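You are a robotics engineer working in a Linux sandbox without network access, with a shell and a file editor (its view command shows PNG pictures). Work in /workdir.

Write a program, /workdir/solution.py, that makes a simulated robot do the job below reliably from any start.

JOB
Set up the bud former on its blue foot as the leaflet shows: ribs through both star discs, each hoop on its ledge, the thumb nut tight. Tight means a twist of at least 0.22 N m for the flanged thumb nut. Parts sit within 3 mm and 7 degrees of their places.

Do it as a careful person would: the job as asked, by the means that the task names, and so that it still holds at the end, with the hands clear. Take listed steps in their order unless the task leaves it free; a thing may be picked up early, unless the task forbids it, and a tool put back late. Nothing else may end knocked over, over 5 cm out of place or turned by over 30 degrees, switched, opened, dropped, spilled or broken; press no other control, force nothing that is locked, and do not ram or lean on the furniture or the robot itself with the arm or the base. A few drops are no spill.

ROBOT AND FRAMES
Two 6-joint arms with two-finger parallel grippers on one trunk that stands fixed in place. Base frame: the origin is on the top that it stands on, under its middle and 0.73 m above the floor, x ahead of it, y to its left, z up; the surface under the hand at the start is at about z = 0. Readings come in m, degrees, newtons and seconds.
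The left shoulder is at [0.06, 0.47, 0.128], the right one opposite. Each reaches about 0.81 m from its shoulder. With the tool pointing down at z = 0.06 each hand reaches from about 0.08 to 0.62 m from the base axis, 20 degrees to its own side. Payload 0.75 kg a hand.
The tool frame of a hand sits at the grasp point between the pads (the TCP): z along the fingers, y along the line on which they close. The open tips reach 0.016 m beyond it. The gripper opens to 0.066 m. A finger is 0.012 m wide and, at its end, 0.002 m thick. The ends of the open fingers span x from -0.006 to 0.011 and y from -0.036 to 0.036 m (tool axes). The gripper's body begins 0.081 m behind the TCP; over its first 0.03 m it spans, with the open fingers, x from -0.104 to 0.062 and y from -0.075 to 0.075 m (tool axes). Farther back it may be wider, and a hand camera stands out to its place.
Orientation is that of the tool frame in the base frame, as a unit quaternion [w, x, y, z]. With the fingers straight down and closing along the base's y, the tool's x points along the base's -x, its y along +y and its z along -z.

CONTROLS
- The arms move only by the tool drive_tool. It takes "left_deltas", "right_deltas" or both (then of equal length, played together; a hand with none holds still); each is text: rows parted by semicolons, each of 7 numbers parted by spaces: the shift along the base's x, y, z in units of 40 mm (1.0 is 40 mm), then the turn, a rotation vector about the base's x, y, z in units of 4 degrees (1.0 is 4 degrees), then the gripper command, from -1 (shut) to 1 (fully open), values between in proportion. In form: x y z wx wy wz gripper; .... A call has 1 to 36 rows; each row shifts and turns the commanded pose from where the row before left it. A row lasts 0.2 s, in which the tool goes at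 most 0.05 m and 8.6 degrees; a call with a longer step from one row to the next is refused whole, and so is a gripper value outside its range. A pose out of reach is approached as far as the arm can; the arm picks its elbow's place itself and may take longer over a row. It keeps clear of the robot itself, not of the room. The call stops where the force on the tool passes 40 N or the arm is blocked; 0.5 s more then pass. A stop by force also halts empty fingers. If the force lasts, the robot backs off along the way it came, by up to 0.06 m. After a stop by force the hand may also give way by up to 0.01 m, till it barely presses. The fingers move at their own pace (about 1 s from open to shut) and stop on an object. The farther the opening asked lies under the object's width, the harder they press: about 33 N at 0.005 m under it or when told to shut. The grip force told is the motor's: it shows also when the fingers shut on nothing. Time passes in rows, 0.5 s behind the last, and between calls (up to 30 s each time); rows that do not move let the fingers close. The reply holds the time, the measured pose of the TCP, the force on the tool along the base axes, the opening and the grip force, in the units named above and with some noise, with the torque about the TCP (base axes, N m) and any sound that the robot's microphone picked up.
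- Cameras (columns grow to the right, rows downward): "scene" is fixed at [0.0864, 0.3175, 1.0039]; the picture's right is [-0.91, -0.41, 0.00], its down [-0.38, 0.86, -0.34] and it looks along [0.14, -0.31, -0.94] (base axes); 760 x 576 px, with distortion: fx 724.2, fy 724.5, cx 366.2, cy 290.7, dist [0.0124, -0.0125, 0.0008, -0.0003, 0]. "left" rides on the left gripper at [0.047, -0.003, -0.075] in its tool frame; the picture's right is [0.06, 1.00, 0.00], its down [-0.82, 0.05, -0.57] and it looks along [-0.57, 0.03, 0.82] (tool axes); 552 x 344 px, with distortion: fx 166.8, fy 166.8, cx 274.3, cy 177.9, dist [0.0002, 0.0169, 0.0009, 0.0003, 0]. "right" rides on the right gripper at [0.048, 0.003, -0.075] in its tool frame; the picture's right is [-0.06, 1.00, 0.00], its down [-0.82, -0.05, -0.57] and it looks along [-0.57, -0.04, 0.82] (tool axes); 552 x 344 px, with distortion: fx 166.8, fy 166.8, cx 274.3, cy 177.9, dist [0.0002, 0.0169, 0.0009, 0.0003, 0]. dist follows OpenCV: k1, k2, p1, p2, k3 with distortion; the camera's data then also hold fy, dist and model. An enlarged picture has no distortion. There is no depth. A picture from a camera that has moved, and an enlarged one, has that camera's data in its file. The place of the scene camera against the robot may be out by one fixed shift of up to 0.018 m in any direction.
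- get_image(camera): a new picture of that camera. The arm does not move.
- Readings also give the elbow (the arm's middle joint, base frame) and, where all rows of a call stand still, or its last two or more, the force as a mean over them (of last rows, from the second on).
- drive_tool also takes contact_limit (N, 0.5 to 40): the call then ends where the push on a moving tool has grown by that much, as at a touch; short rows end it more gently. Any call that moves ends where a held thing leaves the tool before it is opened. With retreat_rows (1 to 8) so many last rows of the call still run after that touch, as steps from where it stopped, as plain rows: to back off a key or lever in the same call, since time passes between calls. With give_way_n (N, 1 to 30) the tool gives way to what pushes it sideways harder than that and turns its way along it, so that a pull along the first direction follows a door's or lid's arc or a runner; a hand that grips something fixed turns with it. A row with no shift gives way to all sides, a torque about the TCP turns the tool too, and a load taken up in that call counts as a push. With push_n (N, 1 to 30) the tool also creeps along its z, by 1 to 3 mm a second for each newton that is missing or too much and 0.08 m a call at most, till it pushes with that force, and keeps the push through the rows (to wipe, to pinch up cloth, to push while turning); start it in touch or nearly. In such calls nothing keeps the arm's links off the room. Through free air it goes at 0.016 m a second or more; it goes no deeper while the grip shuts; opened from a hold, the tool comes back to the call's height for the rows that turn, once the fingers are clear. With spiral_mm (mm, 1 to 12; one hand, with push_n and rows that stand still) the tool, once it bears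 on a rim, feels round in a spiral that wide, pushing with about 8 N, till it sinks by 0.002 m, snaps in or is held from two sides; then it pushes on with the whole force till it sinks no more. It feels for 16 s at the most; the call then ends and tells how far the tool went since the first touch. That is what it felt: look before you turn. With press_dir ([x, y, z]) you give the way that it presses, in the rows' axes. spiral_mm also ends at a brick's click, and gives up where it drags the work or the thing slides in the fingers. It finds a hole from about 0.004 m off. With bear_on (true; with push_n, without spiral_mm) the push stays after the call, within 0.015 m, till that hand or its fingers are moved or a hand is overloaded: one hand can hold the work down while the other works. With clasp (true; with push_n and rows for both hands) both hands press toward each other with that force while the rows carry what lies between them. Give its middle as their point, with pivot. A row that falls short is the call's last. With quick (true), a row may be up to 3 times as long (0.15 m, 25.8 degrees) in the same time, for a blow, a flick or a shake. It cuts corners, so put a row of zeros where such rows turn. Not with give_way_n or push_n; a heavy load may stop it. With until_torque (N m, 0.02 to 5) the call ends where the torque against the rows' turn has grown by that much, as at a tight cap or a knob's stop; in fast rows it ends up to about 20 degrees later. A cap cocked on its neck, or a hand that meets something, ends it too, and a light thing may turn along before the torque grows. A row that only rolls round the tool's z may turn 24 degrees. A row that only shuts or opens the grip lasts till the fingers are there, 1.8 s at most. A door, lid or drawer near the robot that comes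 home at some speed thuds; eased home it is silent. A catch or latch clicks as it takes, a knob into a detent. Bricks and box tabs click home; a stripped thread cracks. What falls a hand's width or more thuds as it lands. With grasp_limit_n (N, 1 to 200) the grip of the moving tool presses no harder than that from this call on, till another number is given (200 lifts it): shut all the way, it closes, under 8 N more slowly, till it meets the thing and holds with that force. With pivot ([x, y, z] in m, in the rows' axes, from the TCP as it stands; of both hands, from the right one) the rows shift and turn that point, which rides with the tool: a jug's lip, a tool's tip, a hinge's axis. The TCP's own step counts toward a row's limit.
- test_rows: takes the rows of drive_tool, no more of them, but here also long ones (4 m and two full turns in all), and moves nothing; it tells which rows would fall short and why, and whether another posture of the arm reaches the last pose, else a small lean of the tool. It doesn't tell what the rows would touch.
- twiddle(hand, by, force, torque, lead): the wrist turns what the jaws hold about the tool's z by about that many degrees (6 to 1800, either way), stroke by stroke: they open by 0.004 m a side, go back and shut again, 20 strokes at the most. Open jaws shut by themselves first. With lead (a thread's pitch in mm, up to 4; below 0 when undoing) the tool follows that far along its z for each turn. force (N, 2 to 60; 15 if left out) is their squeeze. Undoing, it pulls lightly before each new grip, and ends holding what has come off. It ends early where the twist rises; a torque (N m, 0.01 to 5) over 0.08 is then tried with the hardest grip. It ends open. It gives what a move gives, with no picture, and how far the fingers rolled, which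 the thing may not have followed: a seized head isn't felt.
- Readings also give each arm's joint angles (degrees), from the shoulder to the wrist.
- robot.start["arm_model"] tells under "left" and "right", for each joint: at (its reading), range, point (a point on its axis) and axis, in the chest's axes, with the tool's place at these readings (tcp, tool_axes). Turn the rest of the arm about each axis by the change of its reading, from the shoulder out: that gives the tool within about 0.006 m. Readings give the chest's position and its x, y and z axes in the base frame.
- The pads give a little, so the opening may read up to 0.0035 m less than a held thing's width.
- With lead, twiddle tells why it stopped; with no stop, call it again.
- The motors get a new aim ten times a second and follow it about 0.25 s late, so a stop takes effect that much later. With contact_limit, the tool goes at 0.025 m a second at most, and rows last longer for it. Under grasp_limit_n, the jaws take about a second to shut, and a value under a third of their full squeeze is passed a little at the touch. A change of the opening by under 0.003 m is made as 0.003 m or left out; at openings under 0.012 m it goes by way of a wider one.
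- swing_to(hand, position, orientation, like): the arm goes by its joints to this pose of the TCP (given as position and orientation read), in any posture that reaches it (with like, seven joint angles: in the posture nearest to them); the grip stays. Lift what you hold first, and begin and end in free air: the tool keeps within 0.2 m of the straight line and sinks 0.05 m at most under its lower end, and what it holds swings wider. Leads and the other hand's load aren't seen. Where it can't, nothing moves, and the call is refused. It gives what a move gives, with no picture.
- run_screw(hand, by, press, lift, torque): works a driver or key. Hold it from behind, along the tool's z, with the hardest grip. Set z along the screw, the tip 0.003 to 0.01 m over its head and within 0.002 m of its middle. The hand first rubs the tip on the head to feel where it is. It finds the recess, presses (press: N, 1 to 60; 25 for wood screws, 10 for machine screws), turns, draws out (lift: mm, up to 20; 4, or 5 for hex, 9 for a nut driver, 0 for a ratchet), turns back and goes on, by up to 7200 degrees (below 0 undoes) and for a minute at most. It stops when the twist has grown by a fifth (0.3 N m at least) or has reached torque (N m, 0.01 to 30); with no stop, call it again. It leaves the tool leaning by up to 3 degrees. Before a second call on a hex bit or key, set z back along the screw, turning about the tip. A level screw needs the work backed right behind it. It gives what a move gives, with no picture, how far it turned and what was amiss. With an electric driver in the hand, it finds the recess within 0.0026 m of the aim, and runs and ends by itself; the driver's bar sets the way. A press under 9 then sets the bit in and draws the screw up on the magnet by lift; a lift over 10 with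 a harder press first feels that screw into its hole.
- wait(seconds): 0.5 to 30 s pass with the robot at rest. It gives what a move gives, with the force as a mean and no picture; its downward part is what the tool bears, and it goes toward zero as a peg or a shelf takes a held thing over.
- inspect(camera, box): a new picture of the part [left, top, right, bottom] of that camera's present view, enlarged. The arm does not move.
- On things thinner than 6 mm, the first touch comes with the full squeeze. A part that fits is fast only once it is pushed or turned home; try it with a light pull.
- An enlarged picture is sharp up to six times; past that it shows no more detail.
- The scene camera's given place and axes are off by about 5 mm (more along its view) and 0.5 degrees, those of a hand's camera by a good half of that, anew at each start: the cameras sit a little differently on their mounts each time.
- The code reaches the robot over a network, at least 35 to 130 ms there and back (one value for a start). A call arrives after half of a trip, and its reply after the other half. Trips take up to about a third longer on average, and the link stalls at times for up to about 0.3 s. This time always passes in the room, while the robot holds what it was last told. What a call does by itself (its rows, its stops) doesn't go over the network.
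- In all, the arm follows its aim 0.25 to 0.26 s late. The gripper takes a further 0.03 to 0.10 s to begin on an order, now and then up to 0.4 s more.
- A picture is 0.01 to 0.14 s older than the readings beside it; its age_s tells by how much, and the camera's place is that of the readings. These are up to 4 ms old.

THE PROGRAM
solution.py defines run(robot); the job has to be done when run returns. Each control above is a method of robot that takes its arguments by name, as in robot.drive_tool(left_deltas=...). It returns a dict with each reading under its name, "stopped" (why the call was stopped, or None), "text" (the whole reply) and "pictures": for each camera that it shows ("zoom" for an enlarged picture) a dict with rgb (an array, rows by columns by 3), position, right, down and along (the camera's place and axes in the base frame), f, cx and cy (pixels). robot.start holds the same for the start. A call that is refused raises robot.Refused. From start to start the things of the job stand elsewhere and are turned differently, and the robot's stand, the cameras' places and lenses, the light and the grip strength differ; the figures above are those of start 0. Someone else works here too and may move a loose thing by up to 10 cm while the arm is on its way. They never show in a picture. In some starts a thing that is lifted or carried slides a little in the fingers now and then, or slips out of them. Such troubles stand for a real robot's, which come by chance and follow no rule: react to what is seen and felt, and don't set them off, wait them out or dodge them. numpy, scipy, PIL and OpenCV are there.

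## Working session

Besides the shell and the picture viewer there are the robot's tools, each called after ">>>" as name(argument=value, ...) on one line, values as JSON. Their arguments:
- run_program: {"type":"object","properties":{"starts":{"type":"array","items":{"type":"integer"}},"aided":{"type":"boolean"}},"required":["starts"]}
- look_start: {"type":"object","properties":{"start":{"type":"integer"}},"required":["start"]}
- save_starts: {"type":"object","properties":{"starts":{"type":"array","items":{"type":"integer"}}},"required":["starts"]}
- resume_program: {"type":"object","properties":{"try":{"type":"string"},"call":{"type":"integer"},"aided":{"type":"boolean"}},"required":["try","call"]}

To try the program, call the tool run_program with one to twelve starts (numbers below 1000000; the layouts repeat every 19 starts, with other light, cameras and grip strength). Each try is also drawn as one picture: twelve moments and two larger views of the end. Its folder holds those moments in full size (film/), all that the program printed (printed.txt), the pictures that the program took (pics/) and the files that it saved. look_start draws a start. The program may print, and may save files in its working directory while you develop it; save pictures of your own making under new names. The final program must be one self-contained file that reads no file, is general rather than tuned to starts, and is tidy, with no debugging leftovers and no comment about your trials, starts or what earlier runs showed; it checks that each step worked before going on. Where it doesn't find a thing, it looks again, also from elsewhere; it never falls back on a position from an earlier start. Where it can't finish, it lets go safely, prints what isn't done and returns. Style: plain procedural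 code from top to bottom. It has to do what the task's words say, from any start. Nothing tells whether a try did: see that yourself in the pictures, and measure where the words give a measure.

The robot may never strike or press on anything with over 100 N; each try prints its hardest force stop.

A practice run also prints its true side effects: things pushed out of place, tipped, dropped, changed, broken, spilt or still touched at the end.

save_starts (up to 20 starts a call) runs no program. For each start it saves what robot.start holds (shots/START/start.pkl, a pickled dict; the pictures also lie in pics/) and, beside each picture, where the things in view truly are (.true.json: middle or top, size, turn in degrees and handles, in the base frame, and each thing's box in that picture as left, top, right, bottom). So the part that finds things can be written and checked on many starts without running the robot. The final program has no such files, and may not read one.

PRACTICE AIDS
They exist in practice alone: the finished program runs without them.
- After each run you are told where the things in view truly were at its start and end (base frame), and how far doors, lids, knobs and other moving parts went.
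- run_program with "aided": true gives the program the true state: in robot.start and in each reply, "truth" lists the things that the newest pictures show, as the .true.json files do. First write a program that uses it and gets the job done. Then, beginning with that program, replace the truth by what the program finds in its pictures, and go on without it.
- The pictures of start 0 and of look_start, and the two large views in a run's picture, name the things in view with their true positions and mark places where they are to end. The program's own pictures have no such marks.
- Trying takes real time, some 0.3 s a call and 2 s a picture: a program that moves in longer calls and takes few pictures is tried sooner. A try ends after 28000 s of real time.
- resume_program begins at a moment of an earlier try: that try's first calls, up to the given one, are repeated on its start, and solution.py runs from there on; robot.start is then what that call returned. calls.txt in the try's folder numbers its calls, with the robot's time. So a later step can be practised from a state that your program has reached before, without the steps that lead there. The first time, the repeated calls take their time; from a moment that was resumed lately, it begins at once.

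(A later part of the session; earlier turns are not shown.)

```bash
cd /workdir && cat src/j_set.py
```

```text
# ---------------------------------------------------------------- setting parts

TAB = np.array([33.0, 0, 0])
NUT_PITCH = 1.25
ROLL = np.eye(6)[5]


def post_observer(hand, seat):
    """A hand's camera sees its rib only edge on, so bring the other hand to where it sees most of it from the side."""
    eye, S, name = other(hand), on_foot(seat), arms[hand]["load"]
    arm, target, best = arms[eye], apply(S, (30, 0, 50)), (0, None)
    work = [b for T in way_in("rib", seat, 0) for b in solids(arms[hand], joints_to(arms[hand], T @ inv(arms[hand]["hold"])), 16)]
    cloud = np.vstack([obstacles(eye, (), False)] + [apply(T, body["skin"]) for body, T in work])
    for turn, tilt in product(range(-90, 91, 15), (50, 65, 80)):
        q = joints_to(arm, gazing(arm, target, 300, turn, tilt))
        if strain(arm, q) < 3 and room(eye, q, cloud) > 30:
            view = dict(state["lenses"][eye], T=eye_pose(arm, q, arm["cal"]))
            points, _ = seen_edges(view, [(body_of(name), S @ pose((0, 0, 14)))], bodies([name]) + work[8:12])
            best = min(best, (-(points[:, 2] < 90).sum() * (0.3 + abs(unit(target - view["T"][:3, 3]) @ S[:3, 1])), q), key=cheapness)
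    log("observer", best[0])
    if best[1] is not None:
        travel(eye, best[1])
        state["observer"] = eye


def land_part(hand, T, within, back, point=(0, 0, 0)):
    grasp_pose = inv(arms[hand]["hold"])
    land(hand, T @ grasp_pose, within, T @ pose(back) @ grasp_pose, apply(arms[hand]["hold"], point))


def sway_about(hand, T, sway):
    """Circle the held part twice about the pose T, by shifts and turns in its own axes."""
    arm, t = arms[hand], np.linspace(0, 4 * np.pi, 21)
    swing = np.stack([np.cos(t), np.sin(t), 0 * t, np.sin(t / 2), 0 * t, np.sin(t / 2)], 1) * sway
    swing *= np.clip(4 - np.abs(2 * t / np.pi - 4), 0, 1)[:, None]
    tools = [T @ pose(s[:3], s[3:]) @ inv(arm["hold"]) for s in swing]
    follow(hand, [joints_now(hand)] + [joints_to(arm, eased(arm, P, 1.5)) for P in tools], False)


def feed(hand, goal, sway):
    """Push the held part down to the goal. Where it catches, sway it ever wider under a light push."""
    size, last, caught = 0.4, np.inf, np.inf
    for _ in range(40):
        left = part_pose(hand)[2, 3] - goal[2, 3]
        log("feed", left, gap(part_pose(hand), goal), np.array(state["readings"][hand + "_contact_force"]))
        if left < 2:
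            return
        if last - left > 1.5:
            carry(hand, [pose(max(left - 8, -3) * Z) @ goal], 3)
        elif size < 4.5 or caught - left > 4:
            size, caught = 1.2 if caught - left > 4 else size + 0.8, left
            log("sway", size)
            sway_about(hand, pose((left - 8) * Z) @ goal, size * sway)
        else:
            break
        last = left
    raise Trouble(f"the {arms[hand]['load']} does not go on")


def at_height(seat, z):
    return on_foot(pose((z - seat[2, 3]) * Z) @ seat)


def thread_on(hand, seat, drop):
    """Put the held part over the rod's tip and on down to just above its seat. The nut stays on the tip."""
    name = arms[hand]["load"]
    lowest = seat[2, 3] + max(drop, 2 if name == "nut" else 12)
    entry = max(SQUARE_TOP - 10, lowest)
    sight_foot(hand, rod(20, 90, ROD_TOP))
    land_part(hand, at_height(seat, ROD_TOP + 4), 1.5, 9 * Z)
    feed(hand, at_height(seat, entry), np.array([1, 1, 0, 0, 0, 1.2 if "disc" in name else 0]))
    for z in np.linspace(entry, lowest, int((entry - lowest + 10) / 20) + 1)[1:]:
        carry(hand, [at_height(seat, z)], 3)
        log("down", gap(part_pose(hand), at_height(seat, z)))
        if part_pose(hand)[2, 3] - z > 11:
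            break
    check_hold(hand)


def lay_hoop(hand, seat, drop):
    """Lower the held hoop over the ribs, its far side first."""
    name = arms[hand]["load"]
    sight_foot(hand, rod(50, 90, ROD_TOP))
    carry(hand, way_in(name, seat, drop)[1:4], 4)
    sight_foot(hand, rod(60, 70, ROD_TOP))
    land_part(hand, way_in(name, seat, drop)[3], 1.2, (0, -6, 7), KINDS[name]["radius"] * Y)
    carry(hand, way_in(name, seat, drop)[4:], 3)
    log("laid", gap(part_pose(hand), way_in(name, seat, drop)[-1]), opening_now(hand), np.array(state["readings"][hand + "_contact_force"]))
    keep("laid", picture("scene", [things["foot"]["T"][:3, 3] + 80 * Z], 130))


def rib_offset(hand, seat, point):
    return apply(inv(on_foot(seat)) @ part_pose(hand), point) - point


def enter_slot(hand, seat, disc, view):
    """Lead the rib's inner edge into a disc's slot: one corner first, swept across the slot's mouth."""
    radius, D = KINDS[disc]["body"]["corners"][:, 0].max(), things[disc]["T"]
    T, share = sight(view, disc, [D @ spin(a) for a in range(-4, 5)], 1, (0.3, 0.3, 0.3, 0.2, 0.2, 1))
    middle = np.radians(gap(D, T)[5]) * radius if share > 0.6 and len(pending("rib")) == 8 else 0
    edge = np.array([20, 0, SEAT_HEIGHTS[disc] - PLATE_TOP - 16])
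    mouth, yaw = radius - 20 - 0.07 * (edge[2] - 20), 10 if disc == "wide disc" else 5
    lanes = [(0, [(rib_pose(seat, mouth, 0, 20, 4, way * yaw) @ inv(arms[hand]["hold"]), 6)], way) for way in (1, -1)]
    way = best_lane(hand, lanes, obstacles(hand))[1] or 1
    for side in middle + np.array([0, 1.5, -1.5, 3, -3]):
        sweep = [rib_pose(seat, mouth + out, side + way * across, 20, 4, way * yaw) for out, across in ((4, -2), (-1.5, -2), (-4.5, 3))]
        land_part(hand, sweep[0], (2, 1, 3), 9 * X, edge)
        carry(hand, sweep[1:] + [rib_pose(seat, mouth - 7, side, 20, 4)], 1)
        check_hold(hand)
        log("entered", disc, side, way, radius - 20 - rib_offset(hand, seat, edge)[0])
        if rib_offset(hand, seat, edge)[0] < radius - 23:
            return
        carry(hand, [rib_pose(seat, mouth + 8, side, 20, 4)], 3)
    raise Trouble(f"the rib does not go into the {disc}")


def enter_socket(hand, seat):
    """Set the rib's tab down, each time where the socket is likeliest to be after the misses so far, till it sinks in."""
    grid = np.mgrid[-4:4.1:0.2, -3:3.1:0.2].reshape(2, -1).T
    odds, drift = np.exp(-0.5 * ((grid / (1.3, 0.9)) ** 2).sum(1)), np.zeros(2)
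    for hop in range(12):
        out, side = max(grid, key=lambda g: odds @ np.exp(-norm(grid - g) ** 2)) - drift
        carry(hand, [rib_pose(seat, out, side, 16), rib_pose(seat, out, side, 3)], 2)
        if hop % 2 and rib_offset(hand, seat, TAB)[2] > 8:
            sway_about(hand, rib_pose(seat, out, side, 4), np.array([1.5, 1.5, 0, 0, 0, 0]))
        check_hold(hand)
        at = rib_offset(hand, seat, TAB)
        log("hop", hop, out, side, at)
        if norm(at[:2]) > 8:
            break
        if at[2] < 8:
            carry(hand, [rib_pose(seat, *at[:2], -1)], 2)
            return
        drift += (at[:2] - (out, side) - drift) / 2
        odds *= 1 - 0.8 * np.exp(-0.5 * (norm(grid - at[:2]) / 0.5) ** 2)
        carry(hand, [rib_pose(seat, *at[:2], 19)], 3)
    raise Trouble("the rib does not go into its socket")


def slot_in(hand, seat):
    """Slide the held rib sideways into both discs' slots, and then down into its socket."""
    sight_foot(hand, rod(50, 14, 120))
    check_hold(hand)
    view = picture(hand, apply(on_foot(seat), block(0, 45, -25, 25, 36, 104)), 5)
    for disc in ("wide disc", "narrow disc"):
        enter_slot(hand, seat, disc, view)
    carry(hand, [rib_pose(seat, 1, 0)], 2)
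    check_hold(hand)
    enter_socket(hand, seat)


def stuck_poses(name, seat):
    """Poses in which a part may hang on the former short of its seat, in the foot's frame."""
    if name in HOOPS:
        return [pose(z * Z) @ seat @ spin(a) @ pose(turn=tilt * X)
                for z, a, tilt in product((0, 15, 30), range(0, 360, 20), range(8, 60, 8))]
    return [pose(z * Z) @ seat for z in np.arange(-8 * (name == "nut"), 25 if name in RIBS else ROD_TOP + 1 - seat[2, 3], 4)]


def confirm(hand, name, seat):
    """Look for a part that was let go on the former: on its seat, or stuck on the way there."""
    thing = things[name]
    for poses, doubt in (([seat], 4), ([seat, *stuck_poses(name, seat)], 10 if name in HOOPS else 4)):
        frame = rod(60, 50, ROD_TOP) if name in RIBS + HOOPS else rod(15, seat[2, 3] - 10, poses[-1][2, 3] + 40)
        thing["T"] = on_foot(seat) if len(poses) == 1 else None
        views = [sight_foot(hand, frame, False)] + side_views(name, on_foot(seat))
        T, share = sight_in_all(views, name, [on_foot(P) for P in poses], doubt, (2, 2, 3, 2, 2, 3))
        off = gap(on_foot(seat), T)
        log("SET", name, share, off)
        if share > 0.55 and norm(np.r_[off[:2], max(off[2], 0)]) < 3.5 and norm(off[3:5]) < 3.5:
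            thing["seat"] = seat
            return
    if share > 0.55:
        thing["T"] = T


def set_part(hand, seat, drop):
    arm, name = arms[hand], arms[hand]["load"]
    log("PLACE", name, hand, "drop", drop, azimuth(on_foot(seat)[:3, 0]))
    state["last set"] = name, seat
    park(other(hand))
    travel(hand, joints_to(arm, eased(arm, way_in(things[name]["kind"], seat, 0)[0] @ inv(arm["hold"]), 4)))
    try:
        if name in RIBS:
            post_observer(hand, seat)
            slot_in(hand, seat)
        else:
            check_hold(hand)
            (lay_hoop if name in HOOPS else thread_on)(hand, seat, drop)
    except Trouble as trouble:
        log("TROUBLE", trouble)
        if holding(hand):
            raise
    let_go(hand)
    lose(name)
    confirm(hand, name, seat)
    state["observer"] = None
    if things[name]["seat"] is None:
        raise Trouble(f"the {name} is not in its place")


def over_nut(hand, place, twist, back=0):
    """The tool's pose in which the wrist's twist alone turns the nut: upright, or as nearly so as the arm reaches."""
    arm, knob = arms[hand], place + 13 * Z
    for lean in np.arange(0, 8, 0.5):
        T = pose(knob) @ spin(azimuth(knob - arm["shoulder"])) @ pose(turn=(0, 180 - lean - back / 2, 0)) @ pose((0, 0, -10 - back))
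        if joints_to(arm, T)[2] > 18:
            break
    return T @ spin(twist)


def twist_now(hand):
    """The torque with which the thing in the fingers resists being screwed on."""
    return -np.array(state["readings"][hand + "_torque"]) @ tool_pose(hand)[:3, 2]


def wring(hand):
    """Turn the nut on degree by degree, since the fingers slip off it under twice the twist asked for. Returns the twist."""
    q, twists = joints_now(hand), [0, 0]
    for more in range(1, 10):
        drive(hand, [q + lag(q, ROLL) + more * ROLL] * 3)
        twists.append(twist_now(hand))
        if min(twists[-2:]) > 0.32:
            break
    log("twists", np.array(twists))
    return sorted(twists)[-2]


def screw_on(hand, place):
    """Turn the nut by three quarters of a turn, or till it bears and then a little more. Returns the twist reached."""
    end = joints_to(arms[hand], over_nut(hand, place - 0.75 * NUT_PITCH * Z, 135))
    for _ in range(30):
        path = np.linspace(joints_now(hand), end, int(abs(end[5] - joints_now(hand)[5]) / 2.6) + 1)
        if len(path) < 3:
            break
        try:
            drive(hand, [q + lag(q, ROLL) for q in path[1:37]], until_torque=0.12)
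            log("turned", twist_now(hand), joints_now(hand) - path[:37][-1])
            if twist_now(hand) < 0.15:
                continue
        except Trouble as trouble:
            log("STOP", trouble, twist_now(hand))
            if not holding(hand):
                raise
        twist = wring(hand)
        if twist > 0.2:
            return twist
    return 0


def tighten():
    """Screw the nut down stroke by stroke, till it lies on the ribs and holds a twist well over the one asked for."""
    nut, hand = things["nut"], nearest_hand(things["foot"]["T"][:3, 3])
    arm, height, twist = arms[hand], nut["seat"][2, 3], 0
    arm["width"] = 29
    park(other(hand))
    set_jaws(hand, jaws_for(29))
    travel(hand, joints_to(arm, over_nut(hand, on_foot(nut["seat"])[:3, 3], -135, 28)))
    for _ in range(24):
        seat, nut["seat"] = nut["seat"], None
        view = sight_foot(hand, rod(45, 110, 185), False)
        poses = [at_height(seat, z) @ spin(a) for z in np.arange(RIB_TOP, ROD_TOP, 3) for a in (0, 10, 20)]
        T, share = sight(view, "nut", poses, 3, (1, 1, 2, 1, 1, 5))
        log("NUT", share, gap(things["foot"]["T"], T))
        if share < 0.45:
            lose("nut")
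            raise Trouble("the nut is not on the rod")
        before, height = height, np.clip(apply(inv(things["foot"]["T"]), T[:3, 3])[2], RIB_TOP, SEAT_HEIGHTS["nut"])
        nut["seat"] = pose((height - seat[2, 3]) * Z) @ seat
        if twist > 0.28 and min(before, height) < RIB_TOP + 3:
            return
        place = np.r_[T[:2, 3], on_foot(nut["seat"])[2, 3]]
        land(hand, over_nut(hand, place, -135), (1.5, 2, 2.5), over_nut(hand, place, -135, 12), PADS[:3, 3])
        set_jaws(hand, 0)
        if not holding(hand):
            raise Trouble("the fingers missed the nut")
        twist = screw_on(hand, place)
        follow(hand, [joints_now(hand)] * 2, False)
        set_jaws(hand, jaws_for(29))
        follow(hand, list(np.linspace(joints_now(hand), joints_to(arm, over_nut(hand, place, -135)), 36)), False)
        glide(hand, over_nut(hand, place, -135, 20), 4, False)
    raise Trouble("the nut does not come tight")
```

```bash
cd /workdir && cat src/e_move.py src/f_look.py
```

```text
# ---------------------------------------------------------------- moving the arms

class Trouble(Exception):
    """A step did not come out as it should."""


def other(hand):
    return "right" if hand == "left" else "left"


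def read_pose(hand):
    w, x, y, z = state["readings"][hand + "_orientation"]
    return pose(np.array(state["readings"][hand + "_position"]) * 1000, Rotation.from_quat([x, y, z, w]).as_rotvec(degrees=True))


def joints_now(hand):
    return joints_for(arms[hand], read_pose(hand))


def tool_pose(hand):
    return tool_at(arms[hand], joints_now(hand))


def opening_now(hand):
    return state["readings"][hand + "_grip_width"] * 1000


def play(hand, steps, **options):
    """Drive the hand by the steps, one row each."""
    arm = arms[hand]
    for first in range(0, len(steps), 36):
        rows = ["%.5f %.5f %.5f %.5f %.5f %.5f %.3f" % (*s[:3] / 40, *s[3:] / 4, arm["grip"]) for s in steps[first:first + 36]]
        reply = state["robot"].drive_tool(**{hand + "_deltas": "; ".join(rows)}, **options)
        state["readings"].update(reply)
        if reply["stopped"]:
            forget_aim(hand)
            raise Trouble(f"the {hand} hand was stopped: {reply['stopped']}")


def drive(hand, path, **options):
    """Command the motors through the joint angles of the path, in steps as fine as the rows can be."""
    arm, steps = arms[hand], []
    if min(q[2] for q in path) < min(6, joints_now(hand)[2] - 2):
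        raise Trouble(f"the {hand} arm does not reach that far")
    for q in path:
        T = links(arm, q)[1]
        whole = gap(arm["aim"], T)
        for left in range(int(max(norm(whole[:3]) / 45, norm(whole[3:]) / 8)) + 1, 0, -1):
            steps.append(np.round(gap(arm["aim"], T) / left / ROW_GRAIN) * ROW_GRAIN)
            arm["aim"] = nudged(arm["aim"], steps[-1])
    play(hand, steps, **options)


def lag(q, way):
    """How far each motor trails its command in a posture while it turns that way, by weight and by friction."""
    load = leverage(q)
    sag = SAG * (load + (0, 0.85 * load[2], 0, 0, 0, 0))
    return sag + way * FRICTION * (1 + 0.55 * np.abs(sag))


def forget_aim(hand):
    """Where the command is not known, take it that the arm rests just behind it."""
    q = joints_now(hand)
    arms[hand].update(aim=links(arms[hand], q + lag(q, 0))[1], doubt=AIM_DOUBT)


def correct_aim(hand, goal, moved):
    """After a move in free air, what the moving joints missed tells where the command really is."""
    arm, q = arms[hand], joints_now(hand)
    miss, T = (q - goal)[moved], links(arm, q)[1]
    H = np.transpose([10 * (joints_for(arm, pose(d[:3]) @ T @ pose(turn=d[3:])) - q) for d in np.eye(6) / 10])[moved]
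    P = arm["doubt"] + 0.001 * AIM_DOUBT
    gain = P @ H.T @ np.linalg.inv(H @ P @ H.T + (0.04 + max(np.abs(miss).max() - 1, 0) ** 2) * np.eye(len(H)))
    fix = gain @ miss
    arm.update(aim=pose(fix[:3]) @ arm["aim"] @ pose(turn=fix[3:]), doubt=P - gain @ H @ P)


def follow(hand, path, free=True):
    """Follow the path and come to rest at its end. Each joint is led by as much as it trails its command."""
    ways, before = np.clip(np.diff(path, axis=0) / 0.025, -1, 1), joints_now(hand)
    rows = [q + lag(q, way) for q, way in zip(path[1:], ways)]
    drive(hand, rows + [rows[-1]] * 2 + [path[-1] + lag(path[-1], 0)])
    moved = (np.abs(ways[-4:].mean(0)) == 1) & (np.abs(joints_now(hand) - before) > 0.5)
    if free and moved.any():
        correct_aim(hand, path[-1], moved)


def line(hand, A, B, pace):
    step = gap(A, B)
    count = int(max(norm(step[:3]) / pace, norm(step[3:]) / 3)) + 1
    return [joints_to(arms[hand], eased(arms[hand], nudged(A, step * k / count), 1.5)) for k in range(count + 1)]


def glide(hand, T, pace=6, free=True):
    """Move the tool straight to T by pace millimetres a row."""
    follow(hand, line(hand, tool_pose(hand), T, pace), free)


def land(hand, T, within, back, point=(0, 0, 0)):
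    """Glide to T. The joints stick in short moves, so after a miss at the given point of the tool, go back and return."""
    for tries_left in range(5, -1, -1):
        glide(hand, T, 3)
        miss = apply(inv(T) @ tool_pose(hand), point) - point
        log("land", miss, gap(T, tool_pose(hand))[3:])
        if (np.abs(miss) < within).all() or not tries_left:
            return
        glide(hand, back, 4, False)


def set_jaws(hand, opening):
    arms[hand]["grip"] = np.clip(2 * opening / FULL_OPENING - 1, -1, 1)
    play(hand, [np.zeros(6)])


def body_of(name):
    return KINDS[things[name]["kind"]]["body"]


def part_pose(hand):
    return tool_pose(hand) @ arms[hand]["hold"]


def on_foot(T):
    return things["foot"]["T"] @ T


def bodies(without=()):
    """Shape and pose of each part whose place is known, those in a hand included."""
    for hand, arm in arms.items():
        if arm["load"]:
            things[arm["load"]]["T"] = part_pose(hand)
    for thing in things.values():
        if thing["seat"] is not None:
            thing["T"] = on_foot(thing["seat"])
    return [(body_of(name), t["T"]) for name, t in things.items() if t["T"] is not None and name not in without]


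def obstacles(hand, without=(), other_hand=True):
    """Points on all that the hand must not touch."""
    solid = [*bodies([*without, arms[hand]["load"]]), *fixtures.values()]
    if other_hand:
        solid += solids(arms[other(hand)], joints_now(other(hand)), opening_now(other(hand)))
    return np.vstack([apply(T, body["skin"]) for body, T in solid])


def room(hand, q, cloud):
    """The clearance of the hand and its load in a posture."""
    arm = arms[hand]
    load = [(KINDS[things[arm["load"]]["kind"]]["carried"], tool_at(arm, q) @ arm["hold"])] if arm["load"] else []
    return clearance(load + solids(arm, q, opening_now(hand)), cloud)


def spaced(arm, stops, pace):
    """Joint angles through the stops, about pace millimetres apart at the hand."""
    path = [stops[0]]
    for a, b in zip(stops, stops[1:]):
        places = [tool_at(arm, q) for q in np.linspace(a, b, 5)]
        steps = np.array([gap(A, B) for A, B in zip(places, places[1:])])
        length = max(norm(steps[:, :3]).sum(), 4 * norm(steps[:, 3:]).sum(), 4 * np.abs(b - a).max())
        path += list(np.linspace(a, b, int(length / pace) + 2)[1:])
    return path


def raised(arm, q, shift):
    """A posture with the hand shifted as far as the arm reaches."""
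    T = pose(shift) @ tool_at(arm, q)
    wrist = T[:3, 3] - arm["hand"] * T[:3, 2] - arm["shoulder"]
    high = joints_to(arm, pose(unit(wrist) * min(0, 590 - norm(wrist))) @ T)
    high[5] = q[5] + wrap(high[5] - q[5])
    return np.clip(high, LOWEST + 1, HIGHEST - 1)


def route(hand, goal):
    """Postures on a way to the goal that keeps clear of everything. Branches grow from both ends, upward at first."""
    arm, start, cloud = arms[hand], joints_now(hand), obstacles(hand)
    ends = [(room(hand, q, cloud), tool_at(arm, q)) for q in (start, goal)]

    def clear(q, margin):
        away = [(space, gap(T, tool_at(arm, q))) for space, T in ends]
        needed = min(margin, *[space - 1.5 + 0.12 * max(norm(d[:3]) + norm(d[3:]) - 20, 0) for space, d in away])
        return (strain(arm, np.clip(q, LOWEST, HIGHEST)) < np.inf or np.abs(q - start).max() < 8) and room(hand, q, cloud) >= needed

    def joined(a, b, margin):
        return all(clear(q, margin) for q in chance.permutation(spaced(arm, [a, b], 12)))

    for margin in (20, 12, 7):
        trees = [[start]], [[goal]]
        for k in range(240):
            tree, branch = trees[k % 2], trees[k % 2][0]
            if k < 12:
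                q = raised(arm, branch[0], (0, 0, (0, 30, 60, 100, 150, 200)[k // 2]))
            else:
                branch = tree[chance.integers(len(tree))]
                twisted = branch[-1] + chance.normal(0, (0, 0, 0, 8, 8, 15)) * (k // 2 % 3)
                q = raised(arm, twisted, chance.uniform((-70, -70, 0), (70, 70, 110)))
            if joined(branch[-1], q, margin):
                tree.append(branch + [q] * (k > 1))
                for far in sorted(trees[1 - k % 2], key=lambda b: norm(b[-1] - q))[:7]:
                    if joined(q, far[-1], margin):
                        return (tree[-1] + far[::-1])[::-1 if k % 2 else 1]
    raise Trouble(f"no free way for the {hand} hand")


def travel(hand, goal):
    """Go to a posture by a free way, slowly at its two ends."""
    path = spaced(arms[hand], route(hand, goal), 7)
    picked, k = [], 0
    while k < len(path) - 1:
        picked.append(path[k])
        k += min(4, 1 + min(k, len(path) - k - 1) // 5)
    follow(hand, picked + [goal])
    if np.abs(joints_now(hand) - goal).max() > 1.5:
        forget_aim(hand)


def park(hand):
    """Bring the hand to rest high above its own side of the table."""
    arm = arms[hand]
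    goal = joints_to(arm, pose(arm["shoulder"] + (290, 0, 120), (0, 165, 0)))
    if np.abs(goal - joints_now(hand)).max() > 5:
        travel(hand, goal)


# ---------------------------------------------------------------- cameras and calibration

def eye_pose(arm, q, cal):
    return links(arm, q + joint_errors(cal, q))[1] @ pose(cal[6:9], cal[9:12]) @ arm["mount"]


def picture(camera, points, margin=0):
    """A new view, enlarged to the points and a margin of millimetres round them."""
    whole = dict(state["lenses"][camera])
    if camera in arms:
        whole["T"] = eye_pose(arms[camera], joints_now(camera), arms[camera]["cal"])
    size = np.array(whole["rgb"].shape[1::-1])
    points = np.vstack([np.array(points) + margin * s * whole["T"][:3, k] for s in (-1, 1) for k in (0, 1)])
    uv = np.clip(project(whole, points), 0, size)
    span = np.round(size * np.clip((np.ptp(uv, axis=0) / size).max(), 1 / 6, 1))
    corner = np.clip(np.round((uv.min(0) + uv.max(0) - span) / 2), 0, size - span)
    state["readings"].update(state["robot"].inspect(camera=camera, box=[int(v) for v in [*corner, *corner + span]]))
    view = dict(make_view(state["readings"]["pictures"]["zoom"]), T=whole["T"])
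    view["fingers"] = [b for hand in arms for b in solids(arms[hand], joints_now(hand), opening_now(hand))[:2 if hand == camera else 4]]
    if camera in arms:
        view.update(q=joints_now(camera), T=eye_pose(arms[camera], joints_now(camera), arms[camera]["cal"]))
    return view


def sight_fingers(hand):
    """Note where the camera sees the point between its own fingertips."""
    arm, T = arms[hand], tool_pose(hand)
    view = dict(picture(hand, apply(T, block(-15, 15, -45, 45, -10, 18))), fingers=())
    parts = [(body, pose((0, side * (opening_now(hand) + 1) / 2, 0))) for side, body in FINGERS.items()]
    T, share, _ = match(view, parts, [T], 40, (3, 3, 3, 0.3, 0.3, 0.3))
    log("tips", share, apply(inv(tool_pose(hand)) @ T, FINGERTIPS) - FINGERTIPS)
    if share > 0.75:
        arm["tips"].append(apply(arm["mount"] @ inv(view["T"]) @ T, FINGERTIPS))


def calibrate(hand, view, T, cov):
    """Add a sighting of the foot, and fit both arms' calibration and the foot's place to all sightings so far."""
    cov = cov + np.diag(np.square([0.3, 0.3, 0.3, 0.08, 0.08, 0.08]))
    state["sightings"].append((hand, view["q"], inv(view["T"]) @ T, np.linalg.cholesky(np.linalg.inv(cov)).T))
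    spread = np.tile([3, 1, 1, 4, 3, 3, 3, 3, 3, 0.3, 0.3, 0.3, 0.4, 0.4, 0.4, 0.6], 2)
    F = things["foot"]["T"]

    def misses(x):
        foot, cal = pose((x[32], x[33], 0), (0, 0, x[34])), dict(zip(arms, (x[:16], x[16:32])))
        each = [weight @ gap(foot, eye_pose(arms[h], q, cal[h]) @ seen) for h, q, seen, weight in state["sightings"]]
        each += [2 * (apply(pose(cal[h][6:9], cal[h][9:12]), tips) - FINGERTIPS) for h in arms for tips in arms[h]["tips"]]
        return np.concatenate([x[:32] / spread, (x[32:34] - F[:2, 3]) / 100] + [m / (1 + m @ m / 25) ** 0.25 for m in each])

    x = least_squares(misses, np.r_[arms["left"]["cal"], arms["right"]["cal"], F[:2, 3], azimuth(F[:3, 0])], max_nfev=8).x
    arms["left"]["cal"], arms["right"]["cal"], things["foot"]["T"] = x[:16], x[16:32], pose((x[32], x[33], 0), (0, 0, x[34]))
    view["T"] = eye_pose(arms[hand], view["q"], arms[hand]["cal"])
    log("cal", hand, len(state["sightings"]), x[32:], gap(things["foot"]["T"], view["T"] @ state["sightings"][-1][2]), arms[hand]["cal"])


def gazing(arm, target, distance, turn, tilt, roll=0):
    """The tool's pose whose camera looks at the target: turned from the arm's own side, tilted from above, and rolled."""
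    gaze = spin(azimuth(target - arm["shoulder"]) + turn) @ pose(turn=(0, 180 - tilt, 0)) @ spin(roll)
    return pose(target) @ gaze @ pose((0, 0, -distance), (0, 10, 0)) @ pose(-arm["mount"][:3, 3])


def vantage(hand, target, distance, turn=0, tilt=40, roll=0):
    """A free posture whose camera looks at the target about as asked."""
    arm, cloud, options = arms[hand], obstacles(hand), []
    for far, a, b in product((1, 1.15, 1.3), range(-60, 61, 20), (-20, -10, 0, 10, 20, 30)):
        q = joints_to(arm, gazing(arm, target, far * distance, turn + a, tilt + b, roll))
        options.append((strain(arm, q) + 8 * (far - 1) + abs(a) / 30 + abs(b) / 15, q))
    for cost, q in sorted(options, key=cheapness):
        if cost < np.inf and room(hand, q, cloud) > 25:
            return q
    raise Trouble(f"the {hand} hand finds no place to look from")


def table_grid(spacing):
    """Places on that part of the table where the parts of the kit may lie."""
    back = fixtures["leaflet"][1][0, 3]
    return np.array([(x, y, 0) for x in np.arange(spacing / 2, back + 40, spacing) for y in np.arange(spacing / 2 - 320, 520, spacing)])


def sight_foot_roughly(hand):
    """The first sighting, while the hand's true direction is unknown: the foot is the large blue patch."""
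    F = things["foot"]["T"]
    view = picture(hand, [F[:3, 3]], 170)
    red, green, blue = cv2.GaussianBlur(view["rgb"], (0, 0), 2).astype(np.float32).transpose(2, 0, 1)
    mask = ((blue > 1.25 * red + 5) & (blue > green)).astype(np.float32)
    places = table_grid(6)
    plate = np.array([(x, y, PLATE_TOP) for r in (30, 50, 68) for x, y in circle(r, 12)])
    cover = sample(mask, project(view, places[:, None] + plate)).mean(1)
    place = places[cover >= 0.9 * cover.max()].mean(0)
    poses = [pose(place + far * unit(place - view["T"][:3, 3]), (0, 0, azimuth(F[:3, 0]) + a))
             for far in (-30, -15, 0, 15, 30) for a in range(-20, 21, 5)]
    T, share, _ = match(view, [(body_of("foot"), SAME)], poses, 25, (20, 20, 20, 5, 5, 5), keep=6)
    if not state["sightings"] and cover.max() > 0.3:
        things["foot"]["T"] = pose(place, (0, 0, azimuth(T[:3, 0])))
    return view, T, share


def calibrate_hand(hand):
    """Look at the foot from several sides, since the readings are off by some degrees. Returns the views."""
    foot, views = [(body_of("foot"), SAME)], []
    set_jaws(hand, FULL_OPENING)
    for turn, tilt, roll in 2 * [(0, 30, 0), (45, 40, 0), (45, 40, 45), (0, 60, 0), (-45, 40, -45), (-45, 40, 0), (0, 30, 60), (0, 30, -60)]:
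        F = things["foot"]["T"]
        travel(hand, vantage(hand, F[:3, 3] + 50 * Z, 290 if views else 400, turn, tilt, roll))
        sight_fingers(hand)
        if views:
            view = picture(hand, [F[:3, 3] + 10 * Z, F[:3, 3] + 110 * Z], 80)
            T, share, _ = match(view, foot, [F @ spin(a) for a in (-4, -2, 0, 2, 4)], 60, (12, 12, 12, 3, 3, 3), keep=5)
        else:
            view, T, share = sight_foot_roughly(hand)
        keep("cal", view, share=share, T=T)
        if share > 0.5:
            calibrate(hand, view, *fit([view], foot, T, (20, 20, 20, 5, 5, 5), (), (3, 2, 2))[::2])
            views.append(view)
        if len(views) == 7:
            return views
    raise Trouble(f"the {hand} camera does not find the foot")
```

```bash
cd /workdir && cat src/g_find.py src/b_fit.py
```

```text
# ---------------------------------------------------------------- finding the parts

MAP_PIXEL = 1.25


def missing(names):
    return [name for name in names if things[name]["T"] is None]


def pending(kind):
    return [name for name, thing in things.items() if thing["kind"] == kind and thing["seat"] is None]


def lose(name):
    """The part is not where it was thought to be."""
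    things[name].update(last=[things[name]["T"]], T=None, seat=None)


def find_leaflet(view):
    poses = [pose((540, y, 0), (0, 0, a)) for y in (-100, 0, 100) for a in range(-12, 13, 2)]
    T, share, _ = match(view, [(LEAFLET, SAME)], poses, 70, (50, 60, 3, 0.5, 0.5, 6))
    log("leaflet", T[:3, 3], share)
    return pose(-10 * X) @ levelled(T) if share > 0.4 else None


def top_view(views, middle, half, level, dark):
    """The views laid flat on a level with their edges averaged. For a dark part, darkness and its outline count too."""
    size = (2 * half + 1, 2 * half + 1)
    top = dict(T=pose(middle + (level + 5000) * Z, (180, 0, 0)), rgb=np.zeros(size, np.uint8), f=5000 / MAP_PIXEL, centre=half, dist=None)
    total, count = np.zeros((9, *size), np.float32), np.full(size, 0.3, np.float32)
    for view in views:
        free = np.full(view["rgb"].shape[:2], 255, np.uint8)
        for (body, T), part in product(view["fingers"][:2], (slice(0, 16), slice(16, 32))):
            cv2.fillConvexPoly(free, cv2.convexHull(project(view, apply(T, body["corners"][part])).astype(np.int32)), 0)
        square = prism(circle(100, 4), level, level)[:4] + view["T"][:3, 3] * (1, 1, 0)
        flatten = cv2.getPerspectiveTransform(*[project(v, square).astype(np.float32) for v in (view, top)])
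        free = cv2.erode(cv2.warpPerspective(free, flatten, size), np.ones((15, 15), np.uint8))
        x, y, w, h = cv2.boundingRect(free)
        if w and h:
            crop = np.s_[y:y + h, x:x + w]
            flat = cv2.warpPerspective(cv2.GaussianBlur(view["rgb"], (0, 0), 0.8), flatten, size)[crop]
            red, seen = flat[..., 0], free[crop] > 0
            for layer, values in zip(total, [*edge_maps(slopes_of(flat), 1.2), red < 0.8 * np.median(red[seen])]):
                layer[crop] += values * seen
            count[crop] += seen
    total /= count
    for layer, values in zip(total, edge_maps(slopes_of(200 + 52 * total[8] ** 2), 1.2) if dark else ()):
        layer += 2 * values
    return dict(top, maps=total[:8]), cv2.blur(total[8], (11, 11)) if dark else np.ones(size)


def taken(points):
    """Which of the points lie within something known, behind the robot or behind the leaflet."""
    solid = [(KINDS[t["kind"]]["hull"], t["T"]) for t in things.values() if t["T"] is not None and "hoop" not in t["kind"]]
    out = (points[..., 0] < 0) | (apply(inv(fixtures["leaflet"][1]), points)[..., 0] > 0)
    for body, T in [*solid, *fixtures.values()]:
        near = norm(points - apply(T, body["middle"])) < body["radius"]
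        for planes in body["planes"]:
            out[near] |= (apply(inv(T), points[near]) @ planes[:, :3].T + planes[:, 3]).max(1) < 0
    return out


def candidates(kind, views, middle, reach):
    """Free places where the outline of a part at rest suits the views best."""
    body, pixels, found = KINDS[kind]["body"], int(reach / MAP_PIXEL), []
    u, v = np.meshgrid(*2 * [np.linspace(-reach, reach, pixels // 2)])
    for level, rests in KINDS[kind]["rests"].items():
        top, darkness = top_view(views, middle, pixels + 64, level, "sleeve" in kind)
        free = ~taken(middle + np.dstack([u, -v, np.full(u.shape, apply(rests[0], body["middle"])[2])]))
        weight = darkness[64:-64, 64:-64] * cv2.resize(free.astype(np.float32), (2 * pixels + 1, 2 * pixels + 1))
        best = []
        for T in slide(top, [(body, SAME)], [pose(middle) @ R for R in rests], pixels, keep=60, most=120, weight=weight):
            if all(norm(apply(T, body["middle"]) - apply(B, body["middle"])) > 8 for B in best):
                best.append(T)
        found += best[:4]
    return found


def weigh(views, parts, T, spread):
    """Fit the parts to all views. They differ a little in their errors, so each one judges the result on its own."""
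    T = fit(views, parts, T, spread, bodies(), (6, 4, 3, 2))[0]
    counts = [len(seen_edges(v, [(b, T @ P) for b, P in parts], [*bodies(), *v["fingers"]])[0]) for v in views]
    shares = [n * match(v, parts, [T], 9, (2, 2, 1, 0.2, 0.2, 0.2), bodies(), 1)[1] for v, n in zip(views, counts) if n]
    return T, sum(shares) / (sum(counts) + 10)


def identify(names, views, middle, reach):
    """Give each of these parts the free place that the views bear out best, if any does."""
    fits = [(name, *weigh(views, [(body_of(name), SAME)], T, (6, 6, 10, 12, 12, 6) if things[name]["touched"] else (4, 4, 1, 1, 1, 6)))
            for name in names for T in things[name]["last"] + candidates(things[name]["kind"], views, middle, reach)]
    for name, T, share in sorted(fits, key=lambda f: -f[2]):
        log("cand", name, T[:3, 3], share)
        if things[name]["T"] is None and share > 0.62 and not taken(apply(T, [body_of(name)["middle"]]))[0]:
            things[name]["T"] = squared(views, things[name]["kind"], T)


def identify_rack(views, middle, reach):
    """The rack looks much the same turned round or a place farther on; the ribs in it tell."""
    rib, slots = body_of(RIBS[0]), np.array([k for k in range(8) if not things[RIBS[k]]["touched"]])
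    parts = [(body_of("rack"), SAME)] + [(rib, pose((0, k * RACK_PITCH, 0))) for k in slots]
    poses = [T @ inv(RACK_MIDDLE) @ spin(a) @ RACK_MIDDLE for T in candidates("rack", views, middle, reach) for a in (0, 180)]
    fits = [fit(views, parts, T, (4, 4, 1, 0.3, 0.3, 2), bodies(), (6, 4, 3, 2)) for T in poses]
    T = max(fits, key=lambda f: f[1], default=[SAME])[0]
    shares = [weigh(views, [(rib, SAME)], T @ pose((0, k * RACK_PITCH, 0)), (1, 1, 1, 0.3, 0.3, 0.3))[1] for k in range(-2, 10)]
    first = max(range(5), key=lambda k: np.take(shares, slots + k).sum())
    log("rack", np.array(shares))
    if np.take(shares, slots + first).max() > 0.6:
        things["rack"]["T"] = T = T @ pose((0, (first - 2) * RACK_PITCH, 0))
        for k in slots[np.take(shares, slots + first) > 0.4]:
            things[RIBS[k]]["T"] = T @ pose((0, k * RACK_PITCH, 0))


def refine_leaflet(views):
    parts, rough = [(LEAFLET, SAME)], fixtures["leaflet"][1]
    fits = [fit(views, parts, rough @ pose((x, y, 0)), (5, 10, 1, 0.5, 0.5, 2)) for x in range(-18, 37, 6) for y in (-12, 0, 12)]
    T, share = weigh(views, parts, max(fits, key=lambda f: f[1])[0], (5, 10, 1, 0.5, 0.5, 2))
    log("leaflet", rough[:3, 3], T[:3, 3], share)
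    if share > 0.6:
        fixtures["leaflet"] = LEAFLET, T


def add_stand(name, first, second, pieces):
    """A stand that reaches from under one part to under another."""
    if name not in fixtures and not missing([first, second]):
        a, b = things[first]["T"][:3, 3], things[second]["T"][:3, 3]
        fixtures[name] = shape(pieces(norm(b - a)), 1), pose(a * (1, 1, 0), (0, 0, azimuth(b - a)))


def peg_board(length):
    return [block(-42, length + 42, -32, 32, 0, 12)] + [rod(5, 12, 32, 12) + k * length / 3 * X for k in (1, 2)]


def hoop_rails(length):
    return [block(-78, length + 68, y0, y1, 0, top) for y0, y1, top in ((-30, 30, 12), (-26, -17, 27.5), (17, 26, 27.5))]


def identify_all(views):
    middle, reach = np.array([290.0, 100.0, 0.0]), 420
    racked = [name for name in RIBS if not things[name]["touched"]]
    if missing(racked):
        for name in ["rack", *racked]:
            things[name]["T"] = None
        identify_rack(views, middle, reach)
    for group in (("wide disc", "narrow disc", *HOOPS), ("short sleeve", "long sleeve", "nut", *missing(RIBS)[:1])):
        identify(missing(group), views, middle, reach)
        add_stand("board", "wide disc", "narrow disc", peg_board)
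        add_stand("rails", "large hoop", "middle hoop", hoop_rails)


def survey_views(hand, places):
    views = []
    for place in places:
        try:
            travel(hand, vantage(hand, place, 380, 0, 10))
        except Trouble:
            continue
        views.append(picture(hand, [place], 150))
        keep("survey", views[-1])
    return views


def survey_places(hand, shift=0):
    """A round over the hand's half of the table."""
    rows = (-20, -200) if hand == "right" else (150, 350)
    return [np.array([x + shift, y + shift, 0.0]) for y, order in zip(rows, (1, -1)) for x in (130, 300, 450)[::order]]


def survey(mishaps):
    """Calibrate both hands on the foot, and find all the parts."""
    things["foot"]["T"], state["sightings"], views = pose((320, 0, 0) + 50 * bool(mishaps) * heading(120 * mishaps)), [], []
    fixtures["unseen"] = shape([block(40, 540, -330, 440, 0, 165)], 8), SAME
    for hand in arms:
        park(hand)
    for hand in ("right", "left"):
        sightings = calibrate_hand(hand)
        views += [(hand, view) for view in survey_views(hand, survey_places(hand))]
        park(hand)
    for hand, view in views:
        view["T"] = eye_pose(arms[hand], view["q"], arms[hand]["cal"])
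    views = [view for _, view in views]
    things["foot"]["T"] = squared(sightings, "foot", things["foot"]["T"])
    del fixtures["unseen"]
    refine_leaflet(views)
    identify_all(views)
    find_again([name for name in things if name != "rack"])


def nearest_hand(place):
    return min(arms, key=lambda hand: norm(place - arms[hand]["shoulder"]))


def find_again(names):
    """Look for those of the parts that are missing: round the place where each was last, then all over the table."""
    for name in missing(names):
        for T in things[name]["last"]:
            place = apply(T, body_of(name)["middle"]) * (1, 1, 0)
            hand = nearest_hand(place)
            park(other(hand))
            identify([name], survey_views(hand, [place + 70 * heading(a) for a in (0, 120, 240)]), place, 160)
    for shift in (50, -50):
        if missing(names):
            views = []
            for hand in arms:
                park(other(hand))
                views += survey_views(hand, survey_places(hand, shift))
            identify_all(views)


def find_foot(hand):
    """The foot stands loose, so it may have been moved."""
    F = levelled(things["foot"]["T"])
    travel(hand, vantage(hand, F[:3, 3] + 50 * Z, 350, 0, 25))
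    view = picture(hand, [F[:3, 3] + 10 * Z, F[:3, 3] + 110 * Z], 170)
    poses = [pose((x, y, 0)) @ F @ spin(a) for x, y, a in product((-80, 0, 80), (-80, 0, 80), range(-20, 21, 5))]
    T, share, _ = match(view, assembly(), poses, 50 * view["f"][0] / 350, (40, 40, 2, 0.4, 0.4, 5), keep=6)
    log("refoot", share, gap(F, T))
    if share > 0.5:
        things["foot"]["T"] = T


def start_up(robot):
    start = robot.start
    state.update(robot=robot, readings=dict(start), observer=None,
                 lenses={c: make_view(p) for c, p in start["pictures"].items()})
    for hand in ("left", "right"):
        arm = arms[hand] = make_arm(start["arm_model"][hand], start["chest position"])
        arm.update(aim=read_pose(hand), mount=inv(read_pose(hand)) @ state["lenses"][hand]["T"])
        fixtures[hand + " base"] = shape([rod(110, 0, 25), rod(70, 25, 170)], 6), pose(arm["shoulder"] * (1, 1, 0))
    for name in [*KINDS, *RIBS]:
        if name != "rib":
            things[name] = dict(kind="rib" if name.startswith("rib") else name, T=None, seat=None, last=[], touched=False)
    fixtures["mast"] = shape([rod(50, 0, 55), rod(40, 55, 110), apply(pose((0, 0, 90), (0, -19, 0)), rod(24, 0, 600))], 4), SAME
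    fixtures["other work"] = shape([block(170, 700, -800, -330, 0, 110)], 8), SAME
    fixtures["other leaflet"] = LEAFLET, pose((470, -560, 0))
    leaflet = find_leaflet(state["lenses"]["scene"])
    fixtures["leaflet"] = LEAFLET, pose((470, 0, 0)) if leaflet is None else leaflet


# ---------------------------------------------------------------- fitting shapes to pictures

def slopes_of(image):
    soft = cv2.GaussianBlur(np.sqrt(image.astype(np.float32) + 8) * 16, (0, 0), 0.9)
    return [np.atleast_3d(cv2.Sobel(soft, -1, *order, scale=0.125)) for order in ((1, 0), (0, 1))]


def make_view(picture):
    """A picture with its camera's pose and its colour gradients."""
    T = np.eye(4)
    axes = np.stack([picture["right"], picture["down"], picture["along"]], 1)
    T[:3, :3] = Rotation.from_matrix(axes).as_matrix()
    T[:3, 3] = np.array(picture["position"]) * 1000
    rgb = np.ascontiguousarray(picture["rgb"])
    return dict(T=T, rgb=rgb, slopes=slopes_of(rgb), f=np.array([picture["f"], picture.get("fy", picture["f"])]),
                centre=np.array([picture["cx"], picture["cy"]]), dist=picture.get("dist"))


def project(view, points):
    p = apply(inv(view["T"]), points)
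    xy = p[..., :2] / np.maximum(p[..., 2:], 1e-3)
    if view["dist"] is not None:
        k1, k2, p1, p2, _ = view["dist"]
        xy = np.clip(xy, -3, 3)
        x, y, r2 = xy[..., 0], xy[..., 1], (xy ** 2).sum(-1)
        s = 1 + k1 * r2 + k2 * r2 ** 2
        xy = np.stack([x * s + 2 * p1 * x * y + p2 * (r2 + 2 * x * x), y * s + p1 * (r2 + 2 * y * y) + 2 * p2 * x * y], -1)
    return xy * view["f"] + view["centre"]


def in_frame(view, uv, margin=3):
    size = np.array(view["rgb"].shape[1::-1])
    return ((uv >= margin) & (uv < size - margin)).all(-1)


def sample(image, uv):
    uv = uv.astype(np.float32)
    return cv2.remap(image, uv[..., 0], uv[..., 1], cv2.INTER_LINEAR, borderMode=cv2.BORDER_CONSTANT)


def moments(gx, gy):
    return dot(gx, gx), dot(gx, gy), dot(gy, gy)


def edge_strength(xx, xy, yy, nx, ny, share):
    """How sharply the colour changes along the normal, less a share of its change across it."""
    along = xx * (nx * nx) + xy * (2 * nx * ny) + yy * (ny * ny)
    return np.maximum(np.sqrt(np.abs(along)) - share * np.sqrt(np.abs(xx + yy - along)), 0)


def seen_edges(view, bodies, others=(), most=900):
    """Points and directions along those edges of the (shape, pose) bodies that the view should show."""
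    eye, points, along = view["T"][:3, 3], [], []
    for body, T in bodies:
        ray = unit(apply(inv(T), eye) - body["points"])
        f1, f2 = (ray * body["n1"]).sum(1) > 0, (ray * body["n2"]).sum(1) > 0
        sharp = (body["n1"] * body["n2"]).sum(1) < 0.7
        keep = ((f1 != f2) | (sharp & f1)) & (np.abs((ray * body["along"]).sum(1)) < 0.97)
        points.append(apply(T, body["points"][keep]))
        along.append(body["along"][keep] @ T[:3, :3].T)
    points, along = np.vstack(points), np.vstack(along)
    keep = np.flatnonzero(in_frame(view, project(view, points)))
    keep = np.random.default_rng(0).permutation(keep)[:2 * most]
    keep = keep[~hidden(points[keep], eye, [*bodies, *others])][:most]
    return points[keep], along[keep]


def edge_normals(view, points, along):
    uv = project(view, points)
    d = unit(project(view, points + 0.2 * along) - uv)
    return uv, np.stack([-d[..., 1], d[..., 0]], -1)


def edge_offsets(view, uv, normal, reach):
    """For each point, how many pixels along its normal the likeliest edge lies, and how plain it is."""
    steps = np.arange(-np.ceil(reach) - 1, np.ceil(reach) + 1.1, 0.5)
    probes = uv[:, None] + normal[:, None] * steps[:, None]
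    s = edge_strength(*moments(*[sample(g, probes) for g in view["slopes"]]), normal[:, :1], normal[:, 1:], 0.7)
    left, mid, right = s[:, :-2], s[:, 1:-1], s[:, 2:]
    plain = mid / (mid + 3.0) * ((mid >= left) & (mid > right) & (mid > 0.8))
    best = (plain * np.exp(-0.5 * (steps[1:-1] / (0.7 * reach)) ** 2)).argmax(1)
    k = np.arange(len(uv)), best
    fine = 0.25 * (right[k] - left[k]) / np.maximum(2 * mid[k] - left[k] - right[k], 1e-6)
    return steps[1:-1][best] + np.clip(fine, -0.25, 0.25), plain[k]


def fit(views, parts, T, spread, others=(), reaches=(8, 5, 3, 2), prior=None):
    """Refine the pose T of a group of (shape, pose within the group) parts on the edges in the views.

    spread is the doubt about the prior pose, as six numbers or as a covariance. Returns the pose, the share of
    the expected edges that the pictures bear out, and the covariance that is left.
    """
    prior = T if prior is None else prior
    spread = np.array(spread, float)
    trust = np.diag(spread ** -2.0) if spread.ndim == 1 else np.linalg.inv(spread)
    info, share = trust, 0.0
    for stage, reach in enumerate(reaches):
        if stage in (0, 2):
            edges = [seen_edges(v, [(b, T @ P) for b, P in parts], [*others, *v.get("fingers", ())]) for v in views]
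            edges = [(v, apply(inv(T), p), a @ T[:3, :3]) for v, (p, a) in zip(views, edges) if len(p) >= 8]
        if not edges:
            break
        for _ in range(3):
            rows, offsets, plains = [], [], []
            for view, local, along in edges:
                points = apply(T, local)
                uv, normal = edge_normals(view, points, along @ T[:3, :3].T)
                offset, plain = edge_offsets(view, uv, normal, reach)
                slope = np.stack([((project(view, points + 0.05 * e) - uv) * normal).sum(1) * 20 for e in (X, Y, Z)], 1)
                rows.append(np.hstack([slope, np.radians(np.cross(points - T[:3, 3], slope))]))
                offsets.append(offset)
                plains.append(plain)
            J, offset, plain = np.vstack(rows), np.concatenate(offsets), np.concatenate(plains)
            step = np.zeros(6)
            for _ in range(4):
                miss = offset - J @ step
                weight = plain / (1 + (miss / (0.35 * reach)) ** 2) ** 2 * min(1, 150 / len(plain))
                info = trust + J.T @ (J * weight[:, None])
                step = np.linalg.solve(info, J.T @ (weight * offset) + trust @ gap(T, prior))
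            T = nudged(T, step)
            share = np.mean((plain > 0.25) & (np.abs(miss) < 1.2))
    return T, share, np.linalg.inv(info)


def edge_maps(slopes, blur):
    """Edge strength for each of eight directions in turn, spread over a few pixels."""
    sums = moments(*slopes)
    for k in range(8):
        s = edge_strength(*sums, *heading(22.5 * k)[:2].astype(np.float32), 1.5)
        s = cv2.GaussianBlur(s / (s + 5), (0, 0), blur)
        yield s - cv2.GaussianBlur(s, (0, 0), 4 * blur)


def slide(view, parts, poses, reach, others=(), keep=3, most=300, weight=1):
    """Slide the parts' outline over the picture by up to reach pixels, for each pose; the best few results."""
    if "maps" not in view:
        view["maps"] = [np.int8(125 * m) for m in edge_maps(view["slopes"], 1.5)]
    reach, found = int(reach), []
    for T in poses:
        points, along = seen_edges(view, [(b, T @ P) for b, P in parts], [*others, *view.get("fingers", ())], most)
        if len(points) < 8:
            continue
        uv, normal = edge_normals(view, points, along)
        kinds = np.round(np.degrees(np.arctan2(normal[:, 1], normal[:, 0])) / 22.5).astype(int) % 8
        score = np.zeros((2 * reach + 1, 2 * reach + 1), np.float32)
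        for k, (u, v) in zip(kinds, uv.round().astype(int) - reach):
            patch = view["maps"][k][max(v, 0):v + 2 * reach + 1, max(u, 0):u + 2 * reach + 1]
            score[max(-v, 0):, max(-u, 0):][:len(patch), :patch.shape[1]] += patch
        score = score * np.float32(weight) / len(points)
        depth = np.median(apply(inv(view["T"]), points)[:, 2])
        peaks = np.argwhere((score > 0) & (score == cv2.dilate(score, np.ones((7, 7), np.uint8))))
        for v, u in peaks[np.argsort(-score[tuple(peaks.T)])[:keep]]:
            shift = view["T"][:3, :2] @ ((np.array([u, v]) - reach) / view["f"] * depth)
            found.append((score[v, u], pose(shift) @ T))
    return [T for _, T in sorted(found, key=lambda f: -f[0])[:keep]]


def match(view, parts, poses, reach, spread, others=(), keep=3):
    """Search round the poses and refine the best few; the one that the picture bears out best."""
    fits = [fit([view], parts, T, spread, others, (6, 4, 3, 2), min(poses, key=lambda P: norm(gap(P, T))))
            for T in slide(view, parts, poses, reach, others, keep=keep)]
    return max(fits, key=lambda f: f[1], default=(poses[0], 0.0, np.diag(np.full(6, 1e4))))


def squared(views, kind, T):
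    """A disc or the foot looks the same an eighth of a turn on, but for its square. The one of the two that shows."""
    if "square" not in KINDS[kind]:
        return T
    plain = np.zeros(2)
    for view, k in product(views, (0, 1)):
        points, along = seen_edges(view, [(KINDS[kind]["square"], T @ spin(45 * k))], view["fingers"])
        if len(points) >= 8:
            plain[k] += edge_offsets(view, *edge_normals(view, points, along), 1.5)[1].mean()
    log("square", kind, plain)
    return T @ spin(45 * plain.argmax())
```

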